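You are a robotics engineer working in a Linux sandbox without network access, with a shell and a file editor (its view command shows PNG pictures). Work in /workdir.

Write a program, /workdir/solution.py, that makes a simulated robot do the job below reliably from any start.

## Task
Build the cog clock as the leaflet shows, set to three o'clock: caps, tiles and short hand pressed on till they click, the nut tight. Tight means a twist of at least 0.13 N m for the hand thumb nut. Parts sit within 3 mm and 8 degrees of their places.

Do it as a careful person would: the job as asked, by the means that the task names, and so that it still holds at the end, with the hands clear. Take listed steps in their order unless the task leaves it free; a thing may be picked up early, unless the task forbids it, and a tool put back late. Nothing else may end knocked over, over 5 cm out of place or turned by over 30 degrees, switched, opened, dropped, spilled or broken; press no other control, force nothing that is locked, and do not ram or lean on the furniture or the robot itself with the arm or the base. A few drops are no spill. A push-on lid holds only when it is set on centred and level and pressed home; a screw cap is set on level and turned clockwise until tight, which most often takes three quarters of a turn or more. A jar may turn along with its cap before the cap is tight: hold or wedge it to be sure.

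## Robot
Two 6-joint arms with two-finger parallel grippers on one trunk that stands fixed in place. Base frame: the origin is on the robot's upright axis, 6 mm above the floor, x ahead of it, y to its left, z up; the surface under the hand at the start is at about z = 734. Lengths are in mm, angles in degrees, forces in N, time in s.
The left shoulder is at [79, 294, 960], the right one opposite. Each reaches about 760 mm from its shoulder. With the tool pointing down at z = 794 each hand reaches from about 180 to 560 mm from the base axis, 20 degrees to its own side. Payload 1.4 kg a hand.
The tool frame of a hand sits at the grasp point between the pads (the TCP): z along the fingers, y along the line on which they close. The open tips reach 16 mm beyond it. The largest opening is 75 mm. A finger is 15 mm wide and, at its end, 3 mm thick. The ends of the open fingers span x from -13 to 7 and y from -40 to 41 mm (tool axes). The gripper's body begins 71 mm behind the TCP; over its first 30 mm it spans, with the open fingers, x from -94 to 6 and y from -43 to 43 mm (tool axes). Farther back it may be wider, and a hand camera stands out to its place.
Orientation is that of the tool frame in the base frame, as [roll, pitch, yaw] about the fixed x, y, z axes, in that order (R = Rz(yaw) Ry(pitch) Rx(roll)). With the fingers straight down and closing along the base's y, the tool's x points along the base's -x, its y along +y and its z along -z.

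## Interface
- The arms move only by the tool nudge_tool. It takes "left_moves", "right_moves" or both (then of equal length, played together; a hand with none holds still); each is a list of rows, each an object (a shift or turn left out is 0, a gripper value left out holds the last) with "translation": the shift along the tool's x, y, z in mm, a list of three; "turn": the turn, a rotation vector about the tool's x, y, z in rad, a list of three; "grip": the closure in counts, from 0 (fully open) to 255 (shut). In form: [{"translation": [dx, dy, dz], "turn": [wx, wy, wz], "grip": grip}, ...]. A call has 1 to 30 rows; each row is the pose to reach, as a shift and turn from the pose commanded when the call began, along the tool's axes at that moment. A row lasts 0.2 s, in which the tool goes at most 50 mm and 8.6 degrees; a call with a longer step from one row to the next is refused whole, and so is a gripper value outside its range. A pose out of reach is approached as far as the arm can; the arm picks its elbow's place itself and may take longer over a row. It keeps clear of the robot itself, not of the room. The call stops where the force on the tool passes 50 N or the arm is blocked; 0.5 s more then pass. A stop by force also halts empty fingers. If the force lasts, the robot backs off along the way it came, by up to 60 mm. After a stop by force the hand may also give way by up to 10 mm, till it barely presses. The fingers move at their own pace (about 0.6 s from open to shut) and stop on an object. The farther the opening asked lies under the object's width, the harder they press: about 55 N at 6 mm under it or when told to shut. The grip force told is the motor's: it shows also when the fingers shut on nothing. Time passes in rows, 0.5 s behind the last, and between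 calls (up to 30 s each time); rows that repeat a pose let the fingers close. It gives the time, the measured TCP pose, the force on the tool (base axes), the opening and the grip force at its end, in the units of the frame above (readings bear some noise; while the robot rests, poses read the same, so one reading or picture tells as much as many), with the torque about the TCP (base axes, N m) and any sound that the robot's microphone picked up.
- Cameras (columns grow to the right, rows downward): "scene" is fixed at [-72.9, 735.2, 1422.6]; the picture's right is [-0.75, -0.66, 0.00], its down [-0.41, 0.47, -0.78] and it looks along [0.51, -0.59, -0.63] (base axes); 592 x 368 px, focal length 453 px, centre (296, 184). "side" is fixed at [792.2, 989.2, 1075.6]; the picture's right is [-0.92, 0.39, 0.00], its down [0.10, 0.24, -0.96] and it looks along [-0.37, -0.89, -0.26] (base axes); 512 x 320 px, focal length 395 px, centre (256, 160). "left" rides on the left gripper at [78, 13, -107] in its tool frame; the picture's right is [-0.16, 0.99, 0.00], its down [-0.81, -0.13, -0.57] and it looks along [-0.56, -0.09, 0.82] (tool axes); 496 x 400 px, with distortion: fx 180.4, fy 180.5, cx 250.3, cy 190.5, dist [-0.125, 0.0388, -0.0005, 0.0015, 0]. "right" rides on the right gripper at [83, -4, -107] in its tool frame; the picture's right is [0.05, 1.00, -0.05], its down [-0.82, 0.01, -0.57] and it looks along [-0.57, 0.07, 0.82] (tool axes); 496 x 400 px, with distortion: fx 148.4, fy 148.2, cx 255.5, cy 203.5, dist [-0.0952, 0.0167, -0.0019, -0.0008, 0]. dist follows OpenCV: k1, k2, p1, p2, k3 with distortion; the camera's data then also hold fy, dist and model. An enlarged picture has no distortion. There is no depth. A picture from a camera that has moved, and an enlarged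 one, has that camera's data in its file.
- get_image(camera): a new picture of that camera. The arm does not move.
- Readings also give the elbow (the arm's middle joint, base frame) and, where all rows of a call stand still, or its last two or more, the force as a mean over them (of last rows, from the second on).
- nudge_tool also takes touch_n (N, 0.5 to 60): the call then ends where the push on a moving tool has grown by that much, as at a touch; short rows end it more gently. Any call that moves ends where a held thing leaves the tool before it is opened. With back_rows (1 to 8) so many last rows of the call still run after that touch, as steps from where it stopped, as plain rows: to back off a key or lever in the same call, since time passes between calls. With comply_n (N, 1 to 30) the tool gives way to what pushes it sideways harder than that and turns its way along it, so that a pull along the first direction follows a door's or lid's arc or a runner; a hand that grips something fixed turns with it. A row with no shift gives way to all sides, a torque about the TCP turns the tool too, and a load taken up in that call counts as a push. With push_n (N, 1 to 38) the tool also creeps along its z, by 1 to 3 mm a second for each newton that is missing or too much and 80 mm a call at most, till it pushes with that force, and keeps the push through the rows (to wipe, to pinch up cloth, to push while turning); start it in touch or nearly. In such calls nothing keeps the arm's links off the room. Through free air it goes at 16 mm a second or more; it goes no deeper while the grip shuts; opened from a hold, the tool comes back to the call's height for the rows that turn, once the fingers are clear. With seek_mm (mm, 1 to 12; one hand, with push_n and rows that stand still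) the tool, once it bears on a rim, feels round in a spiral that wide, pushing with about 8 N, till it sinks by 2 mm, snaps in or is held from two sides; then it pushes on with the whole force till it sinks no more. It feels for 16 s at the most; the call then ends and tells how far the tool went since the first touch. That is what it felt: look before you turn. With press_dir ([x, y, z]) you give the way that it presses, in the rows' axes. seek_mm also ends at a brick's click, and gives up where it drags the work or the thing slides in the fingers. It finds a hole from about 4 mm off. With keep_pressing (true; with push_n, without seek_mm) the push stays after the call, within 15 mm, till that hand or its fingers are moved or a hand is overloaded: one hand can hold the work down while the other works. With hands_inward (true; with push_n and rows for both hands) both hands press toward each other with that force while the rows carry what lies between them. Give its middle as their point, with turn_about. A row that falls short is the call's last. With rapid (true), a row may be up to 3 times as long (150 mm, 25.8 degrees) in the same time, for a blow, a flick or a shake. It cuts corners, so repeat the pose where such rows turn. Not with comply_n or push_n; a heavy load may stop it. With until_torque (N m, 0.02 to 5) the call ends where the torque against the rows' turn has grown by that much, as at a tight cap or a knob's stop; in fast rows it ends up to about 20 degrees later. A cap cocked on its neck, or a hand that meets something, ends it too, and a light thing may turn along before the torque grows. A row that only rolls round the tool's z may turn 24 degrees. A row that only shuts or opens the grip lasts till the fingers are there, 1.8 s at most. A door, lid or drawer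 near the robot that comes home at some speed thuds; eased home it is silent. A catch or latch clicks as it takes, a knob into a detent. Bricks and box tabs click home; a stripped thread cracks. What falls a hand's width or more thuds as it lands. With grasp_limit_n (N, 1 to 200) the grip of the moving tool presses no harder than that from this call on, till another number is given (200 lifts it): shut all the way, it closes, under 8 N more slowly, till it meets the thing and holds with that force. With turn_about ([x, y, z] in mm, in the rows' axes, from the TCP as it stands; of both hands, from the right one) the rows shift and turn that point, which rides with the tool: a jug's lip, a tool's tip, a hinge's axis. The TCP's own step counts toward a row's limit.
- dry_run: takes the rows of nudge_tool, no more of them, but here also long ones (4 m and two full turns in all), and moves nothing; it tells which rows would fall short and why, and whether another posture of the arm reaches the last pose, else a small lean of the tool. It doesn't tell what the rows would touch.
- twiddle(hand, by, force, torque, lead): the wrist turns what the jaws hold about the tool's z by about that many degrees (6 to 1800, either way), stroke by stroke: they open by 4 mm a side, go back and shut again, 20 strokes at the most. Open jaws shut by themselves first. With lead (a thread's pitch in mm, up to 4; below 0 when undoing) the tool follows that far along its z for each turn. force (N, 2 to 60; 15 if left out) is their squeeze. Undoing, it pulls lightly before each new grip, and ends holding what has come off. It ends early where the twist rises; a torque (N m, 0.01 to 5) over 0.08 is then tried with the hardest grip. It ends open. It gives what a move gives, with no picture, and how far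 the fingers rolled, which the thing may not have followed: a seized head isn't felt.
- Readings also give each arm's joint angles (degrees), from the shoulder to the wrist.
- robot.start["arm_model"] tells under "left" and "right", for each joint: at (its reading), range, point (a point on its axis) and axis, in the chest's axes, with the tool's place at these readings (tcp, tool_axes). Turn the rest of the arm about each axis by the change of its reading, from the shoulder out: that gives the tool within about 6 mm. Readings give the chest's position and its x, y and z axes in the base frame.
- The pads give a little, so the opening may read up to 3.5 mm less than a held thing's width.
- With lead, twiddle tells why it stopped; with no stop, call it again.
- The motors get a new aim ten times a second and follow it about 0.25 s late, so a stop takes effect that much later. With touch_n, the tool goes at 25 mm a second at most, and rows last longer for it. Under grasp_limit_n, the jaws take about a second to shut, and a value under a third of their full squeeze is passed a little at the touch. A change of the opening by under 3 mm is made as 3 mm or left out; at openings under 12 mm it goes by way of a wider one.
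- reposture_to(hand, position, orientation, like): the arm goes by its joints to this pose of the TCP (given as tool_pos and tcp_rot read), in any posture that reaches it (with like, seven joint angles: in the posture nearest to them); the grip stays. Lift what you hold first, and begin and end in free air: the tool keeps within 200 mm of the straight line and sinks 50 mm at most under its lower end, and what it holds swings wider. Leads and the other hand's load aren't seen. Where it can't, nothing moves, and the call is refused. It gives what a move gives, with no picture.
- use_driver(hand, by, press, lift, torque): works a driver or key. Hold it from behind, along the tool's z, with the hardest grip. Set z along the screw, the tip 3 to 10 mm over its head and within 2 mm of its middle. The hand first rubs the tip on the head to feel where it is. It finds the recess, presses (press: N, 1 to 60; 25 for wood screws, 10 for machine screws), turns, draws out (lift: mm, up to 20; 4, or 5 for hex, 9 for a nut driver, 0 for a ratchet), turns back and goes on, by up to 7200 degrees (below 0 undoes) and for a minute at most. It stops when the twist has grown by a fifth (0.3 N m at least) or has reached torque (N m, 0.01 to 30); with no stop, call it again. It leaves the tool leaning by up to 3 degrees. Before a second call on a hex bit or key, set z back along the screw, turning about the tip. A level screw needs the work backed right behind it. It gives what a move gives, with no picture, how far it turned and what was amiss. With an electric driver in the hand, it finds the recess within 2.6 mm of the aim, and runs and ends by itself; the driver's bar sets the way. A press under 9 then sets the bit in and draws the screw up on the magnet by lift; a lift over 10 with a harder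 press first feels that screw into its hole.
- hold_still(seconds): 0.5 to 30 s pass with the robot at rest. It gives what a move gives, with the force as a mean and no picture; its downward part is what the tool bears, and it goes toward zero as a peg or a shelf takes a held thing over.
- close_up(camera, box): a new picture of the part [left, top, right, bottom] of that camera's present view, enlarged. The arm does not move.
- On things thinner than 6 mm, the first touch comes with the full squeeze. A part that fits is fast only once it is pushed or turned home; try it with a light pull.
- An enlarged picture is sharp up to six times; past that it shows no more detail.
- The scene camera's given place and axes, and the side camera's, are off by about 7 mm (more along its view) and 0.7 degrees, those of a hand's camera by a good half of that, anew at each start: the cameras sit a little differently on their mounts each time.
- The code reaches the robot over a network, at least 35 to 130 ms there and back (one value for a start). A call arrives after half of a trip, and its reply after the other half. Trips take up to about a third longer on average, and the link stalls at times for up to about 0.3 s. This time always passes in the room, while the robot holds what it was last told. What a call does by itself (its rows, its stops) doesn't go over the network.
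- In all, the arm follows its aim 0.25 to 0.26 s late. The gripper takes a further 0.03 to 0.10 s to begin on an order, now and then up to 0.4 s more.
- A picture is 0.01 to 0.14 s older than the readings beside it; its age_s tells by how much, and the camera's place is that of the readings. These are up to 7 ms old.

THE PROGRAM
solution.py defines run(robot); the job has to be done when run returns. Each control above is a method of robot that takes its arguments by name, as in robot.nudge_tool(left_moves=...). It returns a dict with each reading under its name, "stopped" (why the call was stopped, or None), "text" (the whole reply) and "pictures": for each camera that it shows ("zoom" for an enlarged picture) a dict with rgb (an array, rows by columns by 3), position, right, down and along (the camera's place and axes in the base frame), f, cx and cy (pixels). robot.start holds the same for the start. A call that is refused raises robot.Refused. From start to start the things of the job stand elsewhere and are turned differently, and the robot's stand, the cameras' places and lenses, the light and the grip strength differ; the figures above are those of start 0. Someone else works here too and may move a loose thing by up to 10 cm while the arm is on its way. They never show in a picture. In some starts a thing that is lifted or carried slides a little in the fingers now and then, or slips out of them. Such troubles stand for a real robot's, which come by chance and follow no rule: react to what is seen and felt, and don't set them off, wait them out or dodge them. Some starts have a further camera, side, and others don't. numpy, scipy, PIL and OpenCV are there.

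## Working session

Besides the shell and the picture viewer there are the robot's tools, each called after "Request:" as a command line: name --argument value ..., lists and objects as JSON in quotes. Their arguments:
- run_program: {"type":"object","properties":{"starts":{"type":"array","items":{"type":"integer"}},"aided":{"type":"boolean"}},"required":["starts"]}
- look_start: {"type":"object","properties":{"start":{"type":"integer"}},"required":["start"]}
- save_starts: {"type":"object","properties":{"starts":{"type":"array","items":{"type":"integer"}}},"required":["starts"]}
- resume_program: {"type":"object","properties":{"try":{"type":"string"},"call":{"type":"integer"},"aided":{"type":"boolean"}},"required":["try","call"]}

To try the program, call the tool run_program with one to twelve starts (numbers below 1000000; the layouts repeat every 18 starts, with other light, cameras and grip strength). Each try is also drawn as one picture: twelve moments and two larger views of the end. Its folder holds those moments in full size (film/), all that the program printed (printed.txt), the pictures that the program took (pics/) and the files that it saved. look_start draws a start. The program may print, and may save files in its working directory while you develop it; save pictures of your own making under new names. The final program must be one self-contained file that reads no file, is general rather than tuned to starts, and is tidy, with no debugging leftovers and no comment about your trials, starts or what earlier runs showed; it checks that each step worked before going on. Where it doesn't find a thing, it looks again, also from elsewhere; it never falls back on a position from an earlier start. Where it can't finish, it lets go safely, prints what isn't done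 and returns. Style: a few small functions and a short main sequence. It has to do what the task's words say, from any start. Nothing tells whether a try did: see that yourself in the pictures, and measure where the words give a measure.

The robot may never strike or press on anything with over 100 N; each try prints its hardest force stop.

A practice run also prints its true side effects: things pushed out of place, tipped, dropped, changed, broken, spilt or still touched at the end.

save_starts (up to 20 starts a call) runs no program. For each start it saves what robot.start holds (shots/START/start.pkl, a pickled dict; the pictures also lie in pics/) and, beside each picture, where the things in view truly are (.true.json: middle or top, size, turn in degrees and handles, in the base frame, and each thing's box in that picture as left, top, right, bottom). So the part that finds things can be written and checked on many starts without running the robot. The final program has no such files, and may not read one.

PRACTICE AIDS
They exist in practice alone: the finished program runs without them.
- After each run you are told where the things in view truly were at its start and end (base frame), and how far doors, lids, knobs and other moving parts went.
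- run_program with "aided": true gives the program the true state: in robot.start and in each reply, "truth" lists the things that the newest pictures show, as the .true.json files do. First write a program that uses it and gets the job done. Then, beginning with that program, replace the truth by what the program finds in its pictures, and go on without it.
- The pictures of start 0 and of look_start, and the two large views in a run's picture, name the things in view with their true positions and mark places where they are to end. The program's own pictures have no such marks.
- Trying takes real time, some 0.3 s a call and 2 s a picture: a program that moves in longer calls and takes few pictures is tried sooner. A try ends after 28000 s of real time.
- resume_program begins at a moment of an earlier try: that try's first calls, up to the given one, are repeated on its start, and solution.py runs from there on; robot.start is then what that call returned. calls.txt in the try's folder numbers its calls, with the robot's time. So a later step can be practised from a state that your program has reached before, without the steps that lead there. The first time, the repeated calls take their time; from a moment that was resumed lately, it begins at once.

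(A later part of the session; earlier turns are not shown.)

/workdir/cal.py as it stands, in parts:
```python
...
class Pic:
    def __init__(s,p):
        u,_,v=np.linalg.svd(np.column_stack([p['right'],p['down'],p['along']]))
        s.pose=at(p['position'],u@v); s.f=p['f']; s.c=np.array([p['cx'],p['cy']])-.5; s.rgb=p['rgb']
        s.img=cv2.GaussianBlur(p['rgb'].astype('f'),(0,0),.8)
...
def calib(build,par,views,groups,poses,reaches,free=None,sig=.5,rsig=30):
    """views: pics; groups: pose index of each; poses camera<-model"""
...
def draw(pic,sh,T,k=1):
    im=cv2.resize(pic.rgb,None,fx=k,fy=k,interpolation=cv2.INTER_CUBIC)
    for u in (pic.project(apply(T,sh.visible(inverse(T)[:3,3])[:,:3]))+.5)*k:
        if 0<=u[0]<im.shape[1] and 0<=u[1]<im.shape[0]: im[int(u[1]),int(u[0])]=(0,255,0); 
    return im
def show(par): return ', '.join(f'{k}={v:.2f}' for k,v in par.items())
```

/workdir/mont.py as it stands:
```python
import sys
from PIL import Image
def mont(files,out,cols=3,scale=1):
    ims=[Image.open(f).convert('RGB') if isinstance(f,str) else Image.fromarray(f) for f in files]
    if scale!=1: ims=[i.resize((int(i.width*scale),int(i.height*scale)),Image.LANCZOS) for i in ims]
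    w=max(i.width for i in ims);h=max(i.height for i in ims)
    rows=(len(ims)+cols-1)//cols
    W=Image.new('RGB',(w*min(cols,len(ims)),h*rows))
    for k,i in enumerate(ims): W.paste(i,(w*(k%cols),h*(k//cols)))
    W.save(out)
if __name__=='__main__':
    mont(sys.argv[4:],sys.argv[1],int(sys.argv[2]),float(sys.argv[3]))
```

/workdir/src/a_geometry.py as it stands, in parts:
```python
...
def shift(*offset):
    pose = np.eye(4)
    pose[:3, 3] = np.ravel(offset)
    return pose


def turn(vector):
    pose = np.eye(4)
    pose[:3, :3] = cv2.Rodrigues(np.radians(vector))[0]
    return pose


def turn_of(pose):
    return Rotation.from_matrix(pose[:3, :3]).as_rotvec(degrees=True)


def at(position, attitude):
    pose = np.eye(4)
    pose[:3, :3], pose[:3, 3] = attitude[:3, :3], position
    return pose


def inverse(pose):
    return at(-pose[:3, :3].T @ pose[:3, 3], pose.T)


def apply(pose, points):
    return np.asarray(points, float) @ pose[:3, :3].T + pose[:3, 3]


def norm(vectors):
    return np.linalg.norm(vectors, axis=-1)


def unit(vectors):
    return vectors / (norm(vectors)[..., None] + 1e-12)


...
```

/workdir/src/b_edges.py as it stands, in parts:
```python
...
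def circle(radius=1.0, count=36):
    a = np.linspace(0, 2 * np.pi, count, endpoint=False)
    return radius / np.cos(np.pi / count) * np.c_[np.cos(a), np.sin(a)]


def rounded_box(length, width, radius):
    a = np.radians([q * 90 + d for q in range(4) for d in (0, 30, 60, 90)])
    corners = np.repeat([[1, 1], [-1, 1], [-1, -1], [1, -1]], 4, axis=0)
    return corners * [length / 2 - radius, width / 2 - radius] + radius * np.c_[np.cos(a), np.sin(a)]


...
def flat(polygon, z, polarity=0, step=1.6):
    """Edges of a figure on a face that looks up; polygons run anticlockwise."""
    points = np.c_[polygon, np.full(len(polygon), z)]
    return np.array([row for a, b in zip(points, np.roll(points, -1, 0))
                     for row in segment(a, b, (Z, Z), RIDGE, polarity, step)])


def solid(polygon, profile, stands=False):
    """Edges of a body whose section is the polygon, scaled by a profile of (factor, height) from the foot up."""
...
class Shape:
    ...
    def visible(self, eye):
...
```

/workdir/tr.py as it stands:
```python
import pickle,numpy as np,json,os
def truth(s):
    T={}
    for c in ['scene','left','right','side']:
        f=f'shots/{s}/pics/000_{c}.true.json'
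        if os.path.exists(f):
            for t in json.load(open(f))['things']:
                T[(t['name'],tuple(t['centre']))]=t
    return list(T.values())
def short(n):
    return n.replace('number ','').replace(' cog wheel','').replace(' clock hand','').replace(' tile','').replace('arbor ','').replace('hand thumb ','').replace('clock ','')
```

View /workdir/v/a.png

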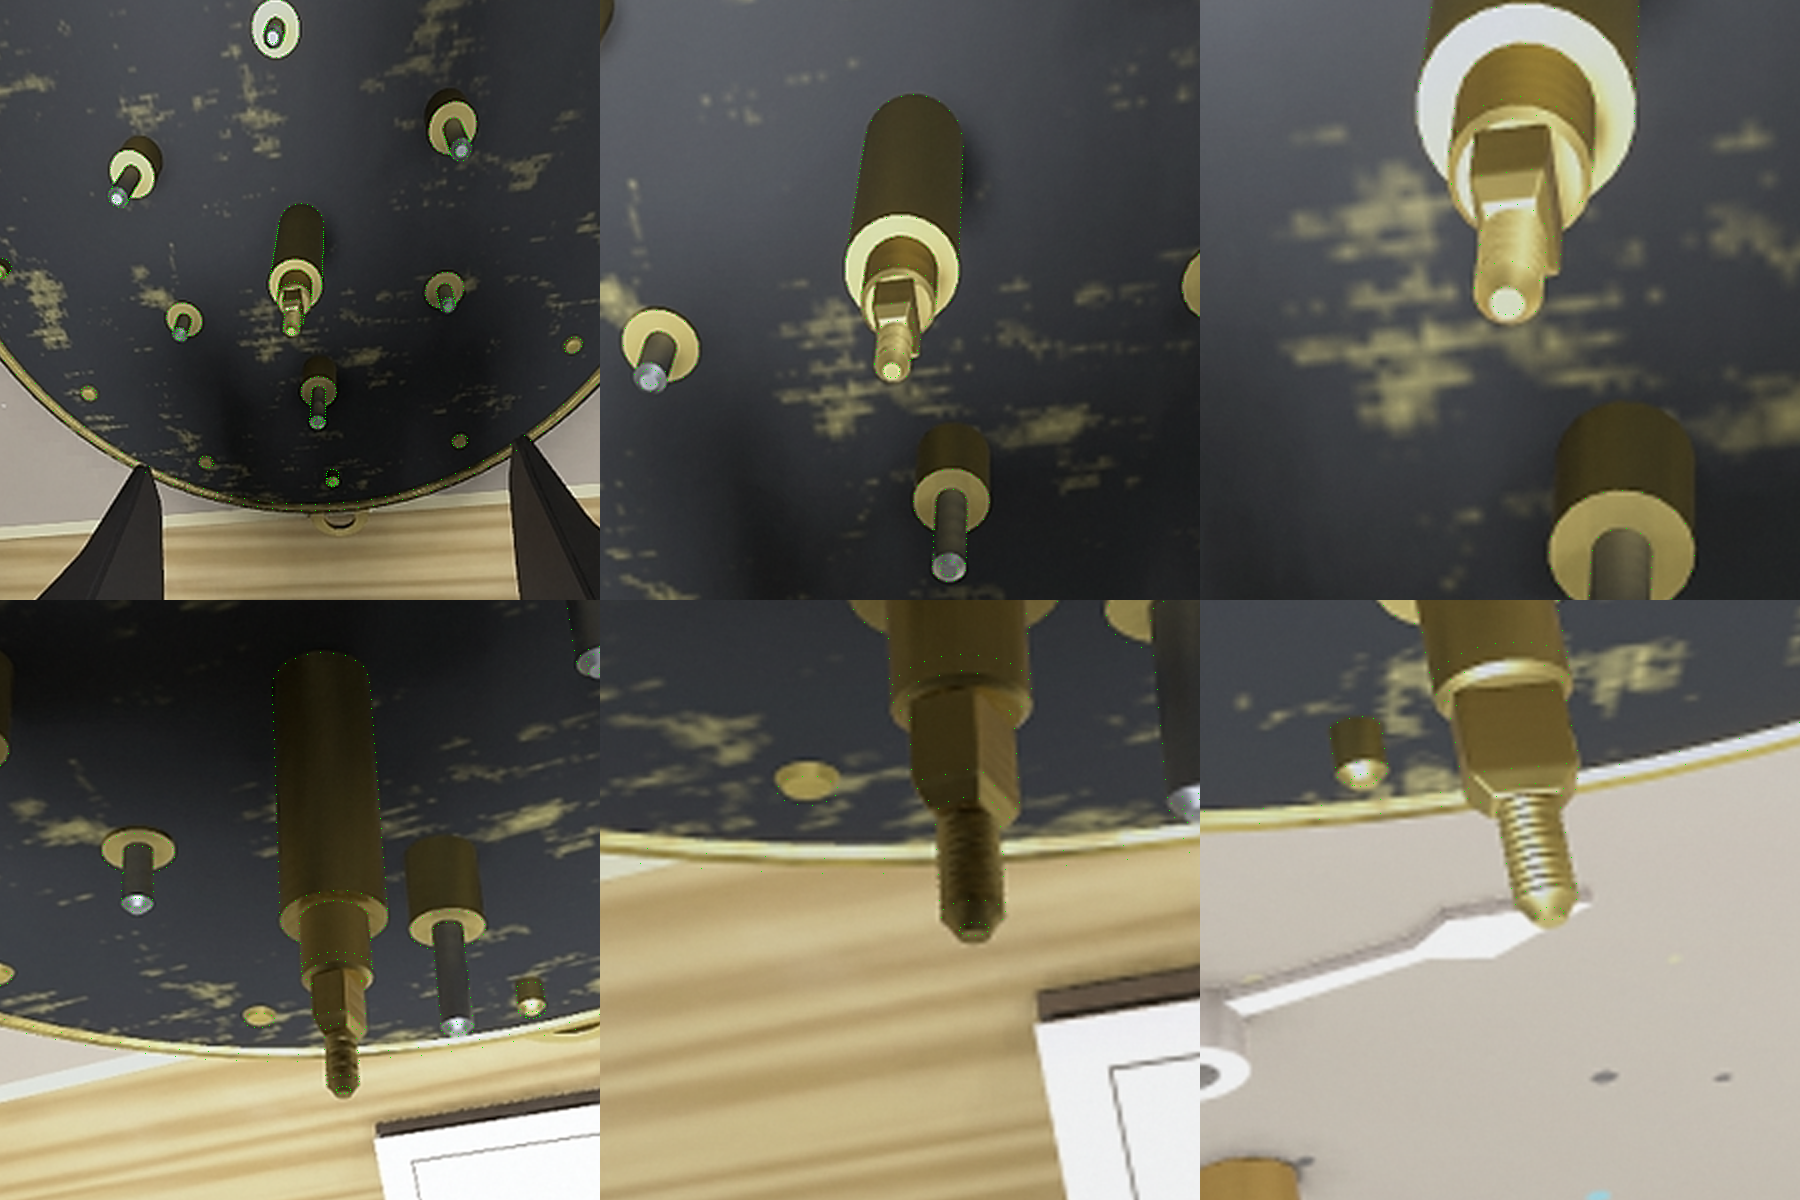

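```bash
cd /workdir
cat > src/d_view.py <<'EOF'
# ---------------------------------------------------------------- matching shapes to a picture

def camera_pose(picture):
    u, _, v = np.linalg.svd(np.column_stack([picture["right"], picture["down"], picture["along"]]))
    return at(picture["position"], u @ v)


def edge_features(image, blur):
    """Four channels: the doubled direction of colour edges, and the direction in which it gets brighter."""
    image = cv2.GaussianBlur(image, (0, 0), .7)
    level = cv2.GaussianBlur(image.mean(2), (0, 0), 2)[..., None] + 15
    gx, gy = (cv2.Scharr(image, -1, *order) / (32 * level) for order in ((1, 0), (0, 1)))
    doubled = np.dstack([(gx * gx - gy * gy).sum(2), 2 * (gx * gy).sum(2)])
    rising = np.dstack([gx.mean(2), gy.mean(2)])
    floor = .03 ** 2 + .25 * cv2.dilate(norm(doubled), np.ones((5, 5)))
    features = np.dstack([doubled / (norm(doubled) + floor)[..., None],
                          rising / np.sqrt(norm(rising) ** 2 + floor / 1.5)[..., None]])
    return cv2.GaussianBlur(features, (0, 0), blur) if blur else features


def edge_codes(normals, polarity):
    nx, ny = normals.T
    either = polarity == 0
    return np.c_[either * (nx * nx - ny * ny), either * 2 * nx * ny, polarity * nx, polarity * ny]


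def sample(image, pixels):
    grid = pixels.reshape(len(pixels), -1, 2).astype(np.float32)
    values = cv2.remap(image, grid, None, cv2.INTER_LINEAR, borderMode=cv2.BORDER_REPLICATE)
    return values.reshape(pixels.shape[:-1] + image.shape[2:])


class View:
    """An enlarged picture, with the camera's pose and a mask of what is clear of the robot's fingers."""

    def __init__(self, picture, pose):
        self.image = picture["rgb"].astype(np.float32)
        self.smooth = cv2.GaussianBlur(self.image, (0, 0), .8)
        self.focal, self.centre = picture["f"], np.array([picture["cx"], picture["cy"]]) - .5
        self.pose = pose
        self.clear = np.pad(np.ones(np.subtract(self.image.shape[:2], 6), np.uint8), 3)
        self.cache = {}

    def project(self, points):
        local = apply(inverse(self.pose), points)
        return local[..., :2] / np.maximum(local[..., 2:], 1) * self.focal + self.centre

    def rays(self, pixels):
        flat_rays = (np.asarray(pixels) - self.centre) / self.focal
        return np.concatenate([flat_rays, np.ones_like(flat_rays[..., :1])], -1) @ self.pose[:3, :3].T

    def on_level(self, pixels, height):
        rays, eye = self.rays(pixels), self.pose[:3, 3]
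        return eye + rays * (height - eye[2]) / np.minimum(rays[..., 2:], -1e-3)

    def depth(self, point):
        return (point - self.pose[:3, 3]) @ self.pose[:3, 2]

    def cover(self, corners):
        hull = cv2.convexHull(np.clip(self.project(corners), -2e4, 2e4).astype(np.int32))
        cv2.fillConvexPoly(self.clear, hull, 0)

    def features(self, shrink, blur):
        if (shrink, blur) not in self.cache:
            small = cv2.resize(self.image, None, fx=1 / shrink, fy=1 / shrink, interpolation=cv2.INTER_AREA)
            self.cache[shrink, blur] = edge_features(small, blur)
        return self.cache[shrink, blur]

    def edges(self, shape, pose, masked=True):
        """The shape's edge points in sight: place, pixel, normal in the picture and polarity."""
        rows = shape.visible(apply(inverse(pose), self.pose[:3, 3]))
        points = apply(pose, rows[:, :3])
        pixels = self.project(points)
        along = unit(self.project(apply(pose, rows[:, :3] + .01 * rows[:, 3:6])) - pixels)
        keep = sample(self.clear, pixels) > 0 if masked and len(rows) else slice(None)
        return points[keep], pixels[keep], (along[:, ::-1] * [1, -1])[keep], rows[keep, 13]

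    def quality(self, shape, pose):
        """How well the picture bears the pose out: about 0 by chance, 0.5 and more for a good match."""
        _, pixels, normals, polarity = self.edges(shape, pose)
        if len(pixels) < 12:
            return 0.
        shrink = 2 if self.focal / self.depth(pose[:3, 3]) > 4 else 1
        seen = sample(self.features(shrink, 0), (pixels + .5) / shrink - .5)
        return (seen * edge_codes(normals, polarity)).sum() / (len(pixels) + 10)

    def slide(self, shape, pose, reach, grain):
        """Slides the shape across the line of sight, up to reach mm in steps of grain mm: (score, best pose)."""
        depth = self.depth(pose[:3, 3])
        shrink = max(1, round(grain * self.focal / depth))
        features = self.features(shrink, .8)
        _, pixels, normals, polarity = self.edges(shape, pose, masked=False)
        cells = np.round((pixels + .5) / shrink - .5).astype(int)
        room = int(reach * self.focal / depth / shrink) + 1
        size = np.array(features.shape[1::-1])
        keep = ((cells > -room) & (cells < size + room - 1)).all(1)
        if depth < 20 or not keep.any():
            return 0., pose
        low, high = cells[keep].min(0), cells[keep].max(0) + 1
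        stamp = np.zeros((*(high - low)[::-1], 4), np.float32)
        np.add.at(stamp, tuple((cells[keep] - low).T[::-1]), edge_codes(normals, polarity)[keep])
        window = cv2.warpAffine(features, np.c_[np.eye(2), room - low], tuple(map(int, high - low + 2 * room)))
        _, score, _, best = cv2.minMaxLoc(cv2.matchTemplate(window, stamp, cv2.TM_CCORR))
        step = self.pose[:3, :2] @ (np.subtract(best, room) * shrink * depth / self.focal)
        return score / (len(cells) + 10), shift(step) @ pose

    def offsets(self, shape, pose, reach):
        """Distances (px) from the shape's edges to the picture's, their weights and their slopes by the pose."""
        points, pixels, normals, polarity = self.edges(shape, pose)
        if len(points) == 0:
            return np.zeros(0), np.zeros(0), np.zeros((0, 6))
        steps = np.arange(-reach - 1, reach + 1.01, .5)
        lines = pixels[:, None] + steps[:, None] * normals[:, None]
        along = normals[:, None, ::-1] * [1.2, -1.2]
        profile = sum(sample(self.smooth, lines + k * along) for k in (-1, 0, 1)) / 3
        change, steps = profile[:, 2:] - profile[:, :-2], steps[1:-1]
        strength = norm(change) / (profile.mean((1, 2))[:, None] + 20) * (change.sum(2) * polarity[:, None] >= 0)
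        before, here, after = strength[:, :-2], strength[:, 1:-1], strength[:, 2:]
        merit = ((here > before) & (here >= after)) * np.sqrt(here) * np.exp(-(steps[1:-1] / reach) ** 2)
        best = np.arange(len(points)), merit.argmax(1)
        found = merit[best] > 0
        bend = np.minimum(before[best] - 2 * here[best] + after[best], -1e-9)
        offset = steps[1:-1][best[1]] + found * .25 * (before[best] - after[best]) / bend
        weight = found * np.clip(here[best] / .1, 0, 1) / (1 + (3 * offset / reach) ** 2) ** 2
        local = apply(inverse(self.pose), points)
        slope = np.c_[normals, -(normals * local[:, :2]).sum(1) / local[:, 2]] * self.focal / local[:, 2:]
        slope = slope @ self.pose[:3, :3].T
        return offset, weight, np.c_[np.radians(np.cross(points - pose[:3, 3], slope)), slope]


def fit(views, shape, pose, doubt=(8, 10), reaches=(8, 6, 4, 3, 2, 2, 1.5), expected=None):
    """Draws the shape onto the pictures' edges; doubt is how far off it may be expected (degrees, mm)."""
    expected = pose if expected is None else expected
    prior = np.repeat(doubt, 3) ** -2.
    for reach in reaches:
        offset, weight, slope = map(np.concatenate, zip(*(view.offsets(shape, pose, reach) for view in views)))
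        weight = weight * 2 / reach ** 2
        back = np.r_[turn_of(expected @ inverse(pose)), expected[:3, 3] - pose[:3, 3]]
        step = np.linalg.solve(slope.T @ (slope * weight[:, None]) + np.diag(prior),
                               slope.T @ (weight * offset) + prior * back)
        pose = at(pose[:3, 3] + step[3:], turn(step[:3]) @ pose)
    return pose


def match(view, shape, guesses, reach, doubt=(8, 10), grain=.8, tries=3):
    """The best fit near any of the guessed poses: (quality, pose)."""
    slid = sorted((view.slide(shape, guess, reach, grain) for guess in guesses), key=lambda hit: -hit[0])
    fitted = [fit([view], shape, pose, doubt) for _, pose in slid[:tries]]
    return max(((view.quality(shape, pose), pose) for pose in fitted), key=lambda hit: hit[0])


EOF
cat > cal_parts.py <<'EOF'
from cal import *
exec(open('src/d_view.py').read())
D=pickle.load(open('runs/005_start6/D.pkl','rb'))
from tr import truth,short
TR={short(t['name']):t for t in truth(6)}
def polar(r,a): return np.c_[r*np.cos(a),r*np.sin(a)]
def cog(teeth,spokes,tip,root,wt,wr,th,wi,wo,sw,ph,hub,hole,top):
    a=(2*np.pi/teeth*(np.arange(teeth)[:,None]+np.array([-wr,-wt,wt,wr]))).ravel()
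    E=[flat(polar(np.tile([root,tip,tip,root],teeth),a),th,step=3),solid(circle(),[(hub,th),(hub,top)],True),flat(circle(hole,16),top,-1)]
    for k in range(spokes):
        h=np.pi/spokes;u=np.linspace(-1,1,7)
        E.append(flat(np.r_[polar(wo,u*(h-sw/wo)+(2*k+1)*h+ph),polar(wi,-u[::2]*(h-sw/wi)+(2*k+1)*h+ph)],th,step=2.5))
    return Shape(E,[(0,0,hub,th,top)])
def rect(pic,T,z,half,k):
    g=np.arange(-half,half,1/k)+.5/k;x,y=np.meshgrid(g,-g)
    im=cv2.remap(pic.rgb,pic.project(apply(T,np.dstack([x,y,x*0+z]))).astype('f'),None,cv2.INTER_CUBIC)
    return im
if __name__=='__main__':
  out=[]
  for i,(n,teeth,spokes,tip) in enumerate([('copper',20,5,28),('silver',24,4,26.5),('teal',16,6,27),('gold',18,6,28),('red',14,3,25.5),('blue',22,5,26)]):
    d=D[18+i];pic=Pic(d['pic']);v=View(d['pic'],pic.pose);t=TR[n];best=None
    for ph in np.arange(4)*np.pi/2/spokes:
      for tp in (0,.25,.5,.75):
        par=dict(teeth=teeth,spokes=spokes,tip=tip,root=tip-4,wt=.14,wr=.28,th=3.,wi=11.,wo=tip-9,sw=1.7,ph=ph-tp*2*np.pi/teeth,hub=8.,hole=2.8,top=12.)
        q,T=match(v,cog(**par),[at(np.array(t['centre'])-[0,0,6+dz],turn([0,0,t['yaw']+tp*360/teeth])) for dz in (-6,0,6)],20,tries=1)
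        if best is None or q>best[0]: best=(q,T,par,ph,tp)
    q,T,par,ph,tp=best;P=[inverse(pic.pose)@T]
    print(n,round(q,2),round(ph,2),tp,calib(cog,par,[pic],[0],P,[8,6,6,4,4,3,3,2,2],free=['root','wt','wr','wi','wo','sw','ph','hub','hole','th']),show(par),round(v.quality(cog(**par),pic.pose@P[0]),2),(pic.pose@P[0])[:3,3].round(1)-t['centre'],(pic.pose@P[0])[:2,2].round(3))
    out.append(draw(pic,cog(**par),P[0],1))
  mont(out,'v/a.png',3)
EOF
python3 cal_parts.py
```

```text
copper 0.48 0.0 0 [0.32] teeth=20.00, spokes=5.00, tip=28.00, root=24.13, wt=0.13, wr=0.29, th=3.93, wi=11.14, wo=19.24, sw=1.81, ph=-0.00, hub=8.47, hole=2.85, top=12.00 0.56 [-4.5  0.3 -3.7] [ 0.041 -0.001]
silver 0.52 0.0 0 [0.21] teeth=24.00, spokes=4.00, tip=26.50, root=22.65, wt=0.11, wr=0.32, th=4.04, wi=11.17, wo=17.43, sw=1.81, ph=0.00, hub=8.38, hole=2.83, top=12.00 0.58 [-4.2 -1.1 -1.9] [0.04 0.  ]
teal 0.41 0.0 0 [0.18] teeth=16.00, spokes=6.00, tip=27.00, root=23.12, wt=0.11, wr=0.34, th=4.54, wi=11.14, wo=17.76, sw=1.91, ph=0.00, hub=8.58, hole=2.78, top=12.00 0.54 [-4.1 -3.1 -3.2] [0.042 0.009]
gold 0.48 0.0 0 [0.3] teeth=18.00, spokes=6.00, tip=28.00, root=24.12, wt=0.11, wr=0.33, th=4.03, wi=11.11, wo=19.03, sw=1.86, ph=-0.00, hub=8.43, hole=2.84, top=12.00 0.56 [-3.   2.9 -2.4] [ 0.042 -0.004]
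red 0.46 0.0 0 [0.3] teeth=14.00, spokes=3.00, tip=25.50, root=21.62, wt=0.16, wr=0.29, th=4.19, wi=11.30, wo=16.50, sw=1.89, ph=0.00, hub=8.53, hole=2.82, top=12.00 0.57 [-4.7 -5.6  1. ] [0.043 0.006]
blue 0.49 0.0 0 [0.22] teeth=22.00, spokes=5.00, tip=26.00, root=22.12, wt=0.13, wr=0.31, th=4.50, wi=11.19, wo=17.23, sw=1.89, ph=-0.00, hub=8.56, hole=2.80, top=12.00 0.57 [-3.3 -5.6 -1.1] [0.044 0.014]
```

View /workdir/v/a.png

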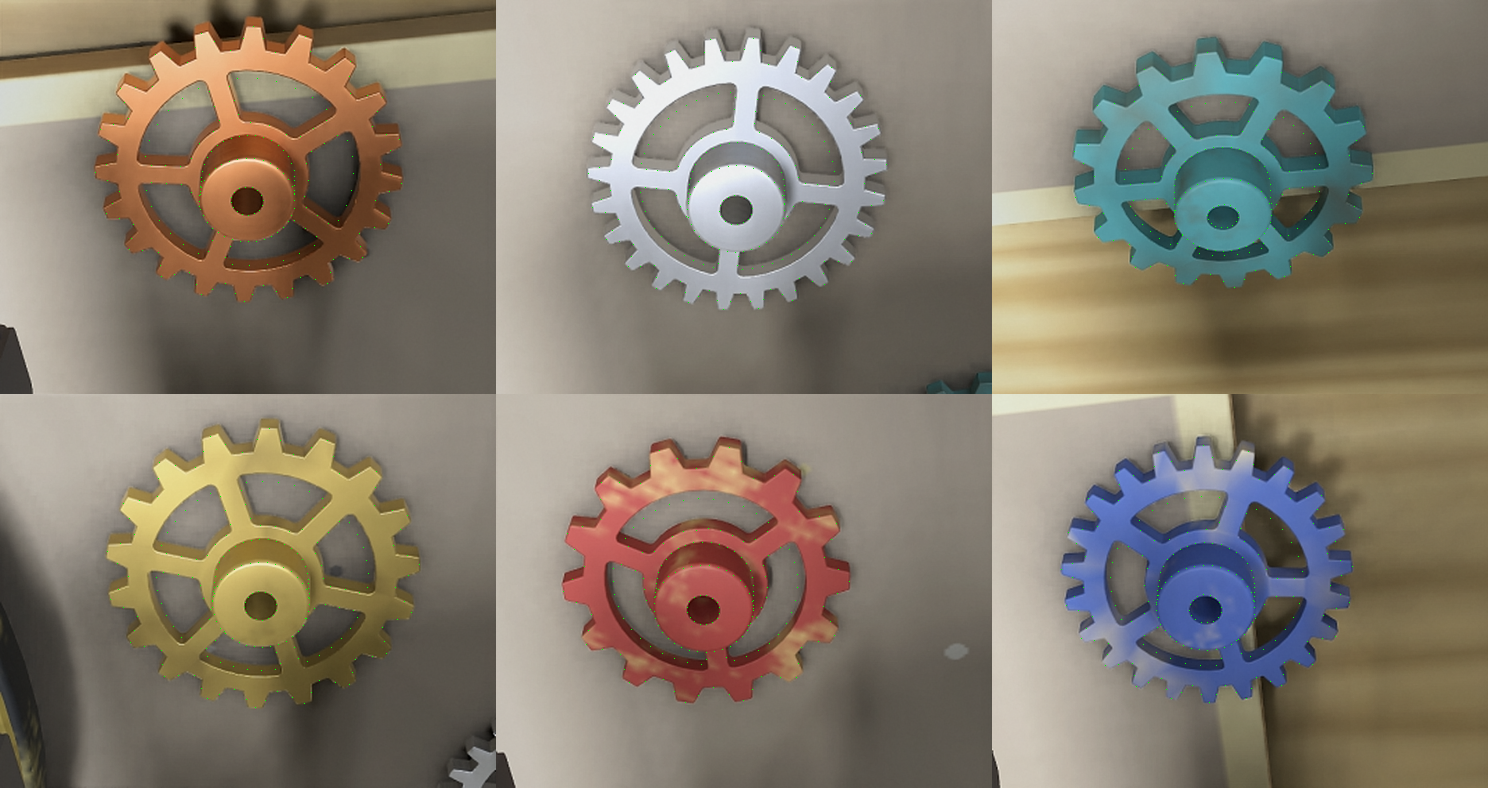

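```bash
cd /workdir; cat > cal_parts2.py <<'EOF'
from cal_parts import *
def first(i,sh,yaw,c,reach=25,tilt=np.eye(4)):
    d=D[i];pic=Pic(d['pic']);v=View(d['pic'],pic.pose)
    q,T=match(v,sh,[at(np.array(c)-[0,0,5+dz],turn([0,0,yaw+dy])@tilt) for dz in (-8,0,8) for dy in (-4,0,4)],reach,doubt=(2,10),grain=.5)
    return pic,inverse(pic.pose)@T,q
def hand(L,tail,tw,tw2,w0,w1,x1,x2,w2,th,hub,top,hx,hy):
    up=[(L,0),(x2,w2),(x1,w1),(8,w0)]
    E=[flat(np.array(up+[(x,-y) for x,y in up[:0:-1]]),th),flat(np.array([(-8,tw2),(-tail,tw),(-tail,-tw),(-8,-tw2)]),th),solid(circle(),[(hub,0),(hub,top)]),flat(circle(hx,20) if hy<1 else np.array([[1,1],[-1,1],[-1,-1],[1,-1]])*[hx,hy],top,-1)]
    return Shape(E,[(0,0,hub,0,top)])
if __name__=='__main__':
  out=[]
  for n,i,L in [('twelve',30,30),('three',32,21),('six',34,24),('nine',36,27)]:
    sh=Shape([solid(rounded_box(L,18,2),[(1,0),(1,10)])]);t=TR[n]
    pic,T,q=first(i,sh,t['yaw'],t['centre']);print(n,q,(pic.pose@T)[:3,2:].round(2).T.tolist())
    im=rect(pic,T,10,16,16)[96:-96]; im[::32,::2]=(0,200,255); im[::2,::32]=(0,200,255); out.append(im)
  mont(out,'v/a.png',2);out=[]
  for n,ids,par in [('long',(24,25),dict(L=86,tail=16,tw=4,tw2=3.5,w0=2.5,w1=1.5,x1=62,x2=68,w2=6,th=2,hub=9,top=8,hx=3.8,hy=2.5)),('short',(38,),dict(L=60,tail=16,tw=4,tw2=3.5,w0=2.5,w1=1.5,x1=38,x2=44,w2=6.5,th=2,hub=9,top=9,hx=4.7,hy=0))]:
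    t=TR[n];c=np.array(t['centre'])-(par['L']-16)/2*turn([0,0,t['yaw']])[:3,0]
    F=[first(i,hand(**par),t['yaw'],c) for i in ids];P=[f[1] for f in F]
    print(n,[f[2] for f in F],calib(hand,par,[f[0] for f in F],range(len(F)),P,[8,8,6,6,6,4,4,3,3,2,2],free=[k for k in par if k not in('hub','top')],rsig=.3),show(par),[(f[0].pose@p)[:2,2].round(3) for f,p in zip(F,P)])
    out+=[draw(f[0],hand(**par),p) for f,p in zip(F,P)]
  def cap(r,z1,r2,z2,r3,top): return Shape([solid(circle(),[(r,0),(r,z1),(r3,top)])])
  def nut(r,z1,r2,top,h1,h2,hz): return Shape([solid(circle(),[(r,0.6),(r,z1),(r2,top)]),flat(circle(h1,16),top),flat(circle(h2,16),hz,-1)])
  for n,ids,c,b,par,fr in [('cap',(26,27),(305,-35,754),cap,dict(r=8,z1=9,r2=0,z2=0,r3=5,top=11),['z1','r3']),('nut',(40,41),TR['nut']['centre'],nut,dict(r=8.3,z1=9.3,r2=7.5,top=10,h1=3,h2=2.2,hz=9.3),['z1','r2','h1','h2','hz'])]:
    F=[first(i,b(**par),0,c) for i in ids];P=[f[1] for f in F]
    print(n,[f[2] for f in F],calib(b,par,[f[0] for f in F],range(len(F)),P,[8,8,6,6,6,4,4,3,3,2,2],free=fr,rsig=.3),show(par),[(f[0].pose@p)[:2,2].round(3) for f,p in zip(F,P)])
    out+=[draw(f[0],b(**par),p,2)[130:530,170:666] for f,p in zip(F,P)]
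  mont(out,'v/b.png',4)
EOF
python3 cal_parts2.py
```

```text
twelve 0.6453375078820467 [[0.02, 0.02, 1.0], [406.28, -189.39, 761.12]]
three 0.6416256323137326 [[0.02, 0.02, 1.0], [298.14, -85.11, 751.83]]
six 0.6390378654818853 [[0.02, 0.02, 1.0], [345.93, -244.96, 761.19]]
nine 0.6325432159570247 [[0.02, 0.02, 1.0], [388.42, -236.75, 760.63]]
long [np.float64(0.31838425048592733), np.float64(0.5770410744816268)] [0.42 0.06] L=86.36, tail=16.28, tw=4.05, tw2=3.54, w0=2.84, w1=1.79, x1=62.18, x2=69.24, w2=5.03, th=2.03, hub=9.00, top=8.00, hx=3.99, hy=2.77 [array([0.011, 0.016]), array([0.015, 0.008])]
short [np.float64(0.524757247102698)] [0.09] L=60.31, tail=15.97, tw=4.16, tw2=3.59, w0=2.80, w1=1.83, x1=36.20, x2=43.25, w2=6.99, th=1.71, hub=9.00, top=9.00, hx=4.89, hy=0.00 [array([0.008, 0.025])]
cap [np.float64(0.5413052885433116), np.float64(0.5542330528393539)] [0.37 0.4 ] r=8.00, z1=8.78, r2=0.00, z2=0.00, r3=5.04, top=11.00 [array([0.044, 0.012]), array([0.004, 0.017])]
nut [np.float64(0.5833029334361924), np.float64(0.5578703179709861)] [0.19 0.22] r=8.30, z1=9.17, r2=7.50, top=10.00, h1=2.99, h2=2.30, hz=9.25 [array([0.002, 0.021]), array([0.001, 0.005])]
```

View /workdir/v/a.png

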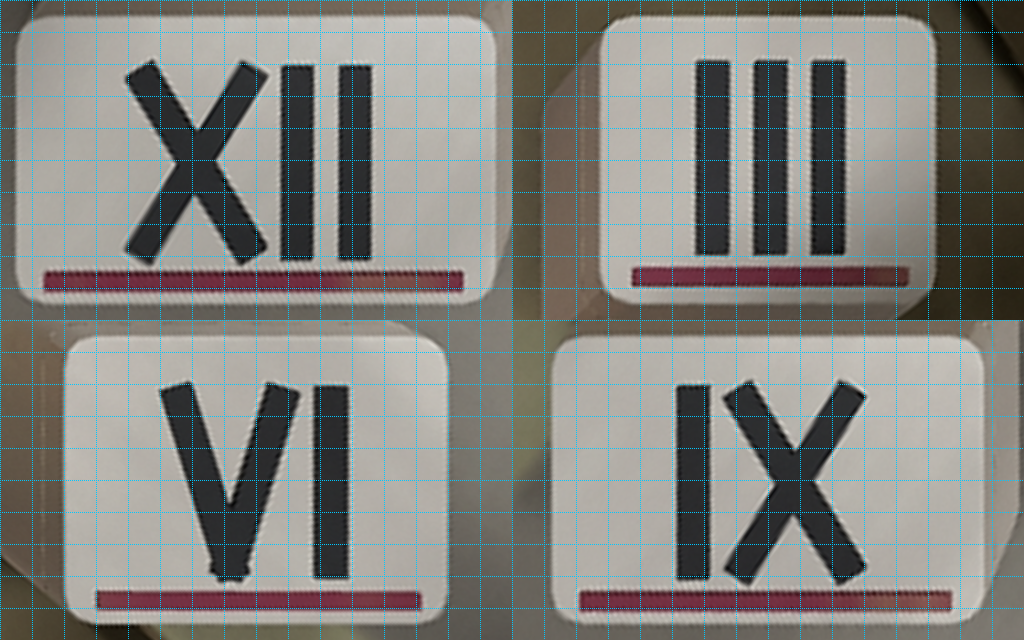

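View /workdir/v/b.png

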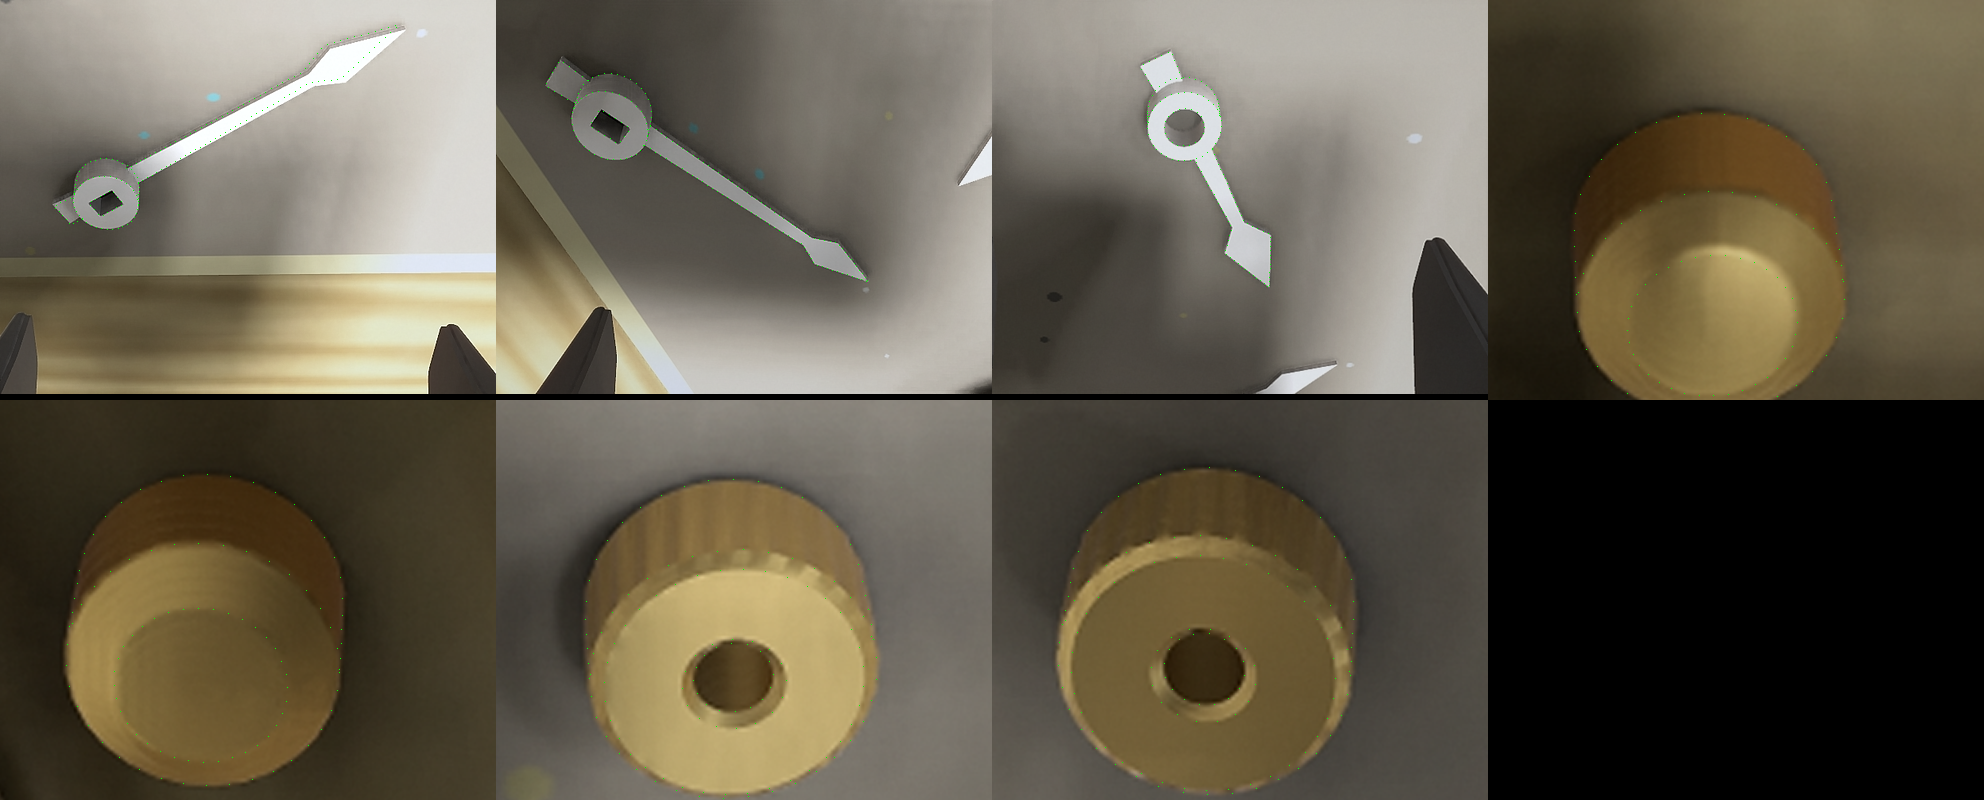

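```bash
cd /workdir; cat > cal_parts3.py <<'EOF'
from cal_parts2 import *
def strokes(lines,width,z):
    boxes=[]
    for a,b in np.array(lines,float):
        side=unit(b-a)[::-1]*[width/2,-width/2]; boxes.append(np.array([a+side,b+side,b-side,a-side]))
    e=np.vstack([flat(box,z,-1) for box in boxes])
    return e[[max(cv2.pointPolygonTest(box.astype('f'),tuple(p),True) for box in boxes)<.05 for p in e[:,:2]]]
def tile(L,W,cr,xs,sw,h,i0,gap,c,w,hx,ry,rw,rl,dz):
    kind,ni=xs
    lines=[[(i0+k*gap,-h),(i0+k*gap,h)] for k in range(ni)]
    if kind=='X': lines+=[[(c-s*w,-hx),(c+s*w,hx)] for s in (1,-1)]
    if kind=='V': lines+=[[(c,-hx),(c+s*w,hx)] for s in (1,-1)]
    return Shape([solid(rounded_box(L,W,cr),[(1,0),(1,10)]),strokes(lines,sw,10+dz),strokes([[(-L/2+rl,ry),(L/2-rl,ry)]],rw,10+dz)])
for n,i,L,xs,i0,c in [('twelve',30,30,('X',2),2.6,-3.7),('three',32,21,('',3),-3.6,0),('six',34,24,('V',1),4.7,-1.7),('nine',36,27,('X',1),-4.7,1.7)]:
    par=dict(L=L,W=18,cr=2.,xs=xs,sw=2.1,h=6.05,i0=i0,gap=3.6,c=c,w=3.5,hx=5.9,ry=-7.6,rw=1.2,rl=2,dz=0.1);t=TR[n]
    F=[first(k,tile(**par),t['yaw'],t['centre']) for k in (i,i+1)];P=[f[1] for f in F]
    print(n,[round(f[2],2) for f in F],calib(tile,par,[f[0] for f in F],range(len(F)),P,[6,4,4,3,3,2,2],free=[k for k in par if k not in('L','xs')]),show({k:v for k,v in par.items() if k!='xs'}),[(f[0].pose@p)[:2,2].round(3) for f,p in zip(F,P)])
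EOF
python3 cal_parts3.py
```

```text
twelve [np.float64(0.7), np.float64(0.67)] [0.1  0.06] L=30.00, W=17.96, cr=1.90, sw=2.06, h=6.09, i0=2.69, gap=3.60, c=-3.63, w=3.66, hx=5.90, ry=-7.37, rw=1.31, rl=1.92, dz=0.39 [array([0.019, 0.022]), array([0.009, 0.02 ])]
three [np.float64(0.68), np.float64(0.66)] [0.15 0.16] L=21.00, W=17.97, cr=1.94, sw=2.05, h=6.09, i0=-3.62, gap=3.60, c=0.00, w=3.50, hx=5.90, ry=-7.43, rw=1.27, rl=1.91, dz=0.36 [array([0.016, 0.023]), array([0.01 , 0.015])]
six [np.float64(0.67), np.float64(0.64)] [0.13 0.15] L=24.00, W=17.99, cr=1.89, sw=2.18, h=6.02, i0=4.49, gap=3.60, c=-1.82, w=3.32, hx=5.95, ry=-7.42, rw=1.15, rl=1.83, dz=0.37 [array([0.026, 0.025]), array([0.014, 0.023])]
nine [np.float64(0.68), np.float64(0.66)] [0.08 0.11] L=27.00, W=17.96, cr=1.92, sw=2.05, h=6.09, i0=-4.51, gap=3.60, c=1.78, w=3.67, hx=5.90, ry=-7.35, rw=1.31, rl=1.91, dz=0.42 [array([0.025, 0.022]), array([0.012, 0.019])]
```

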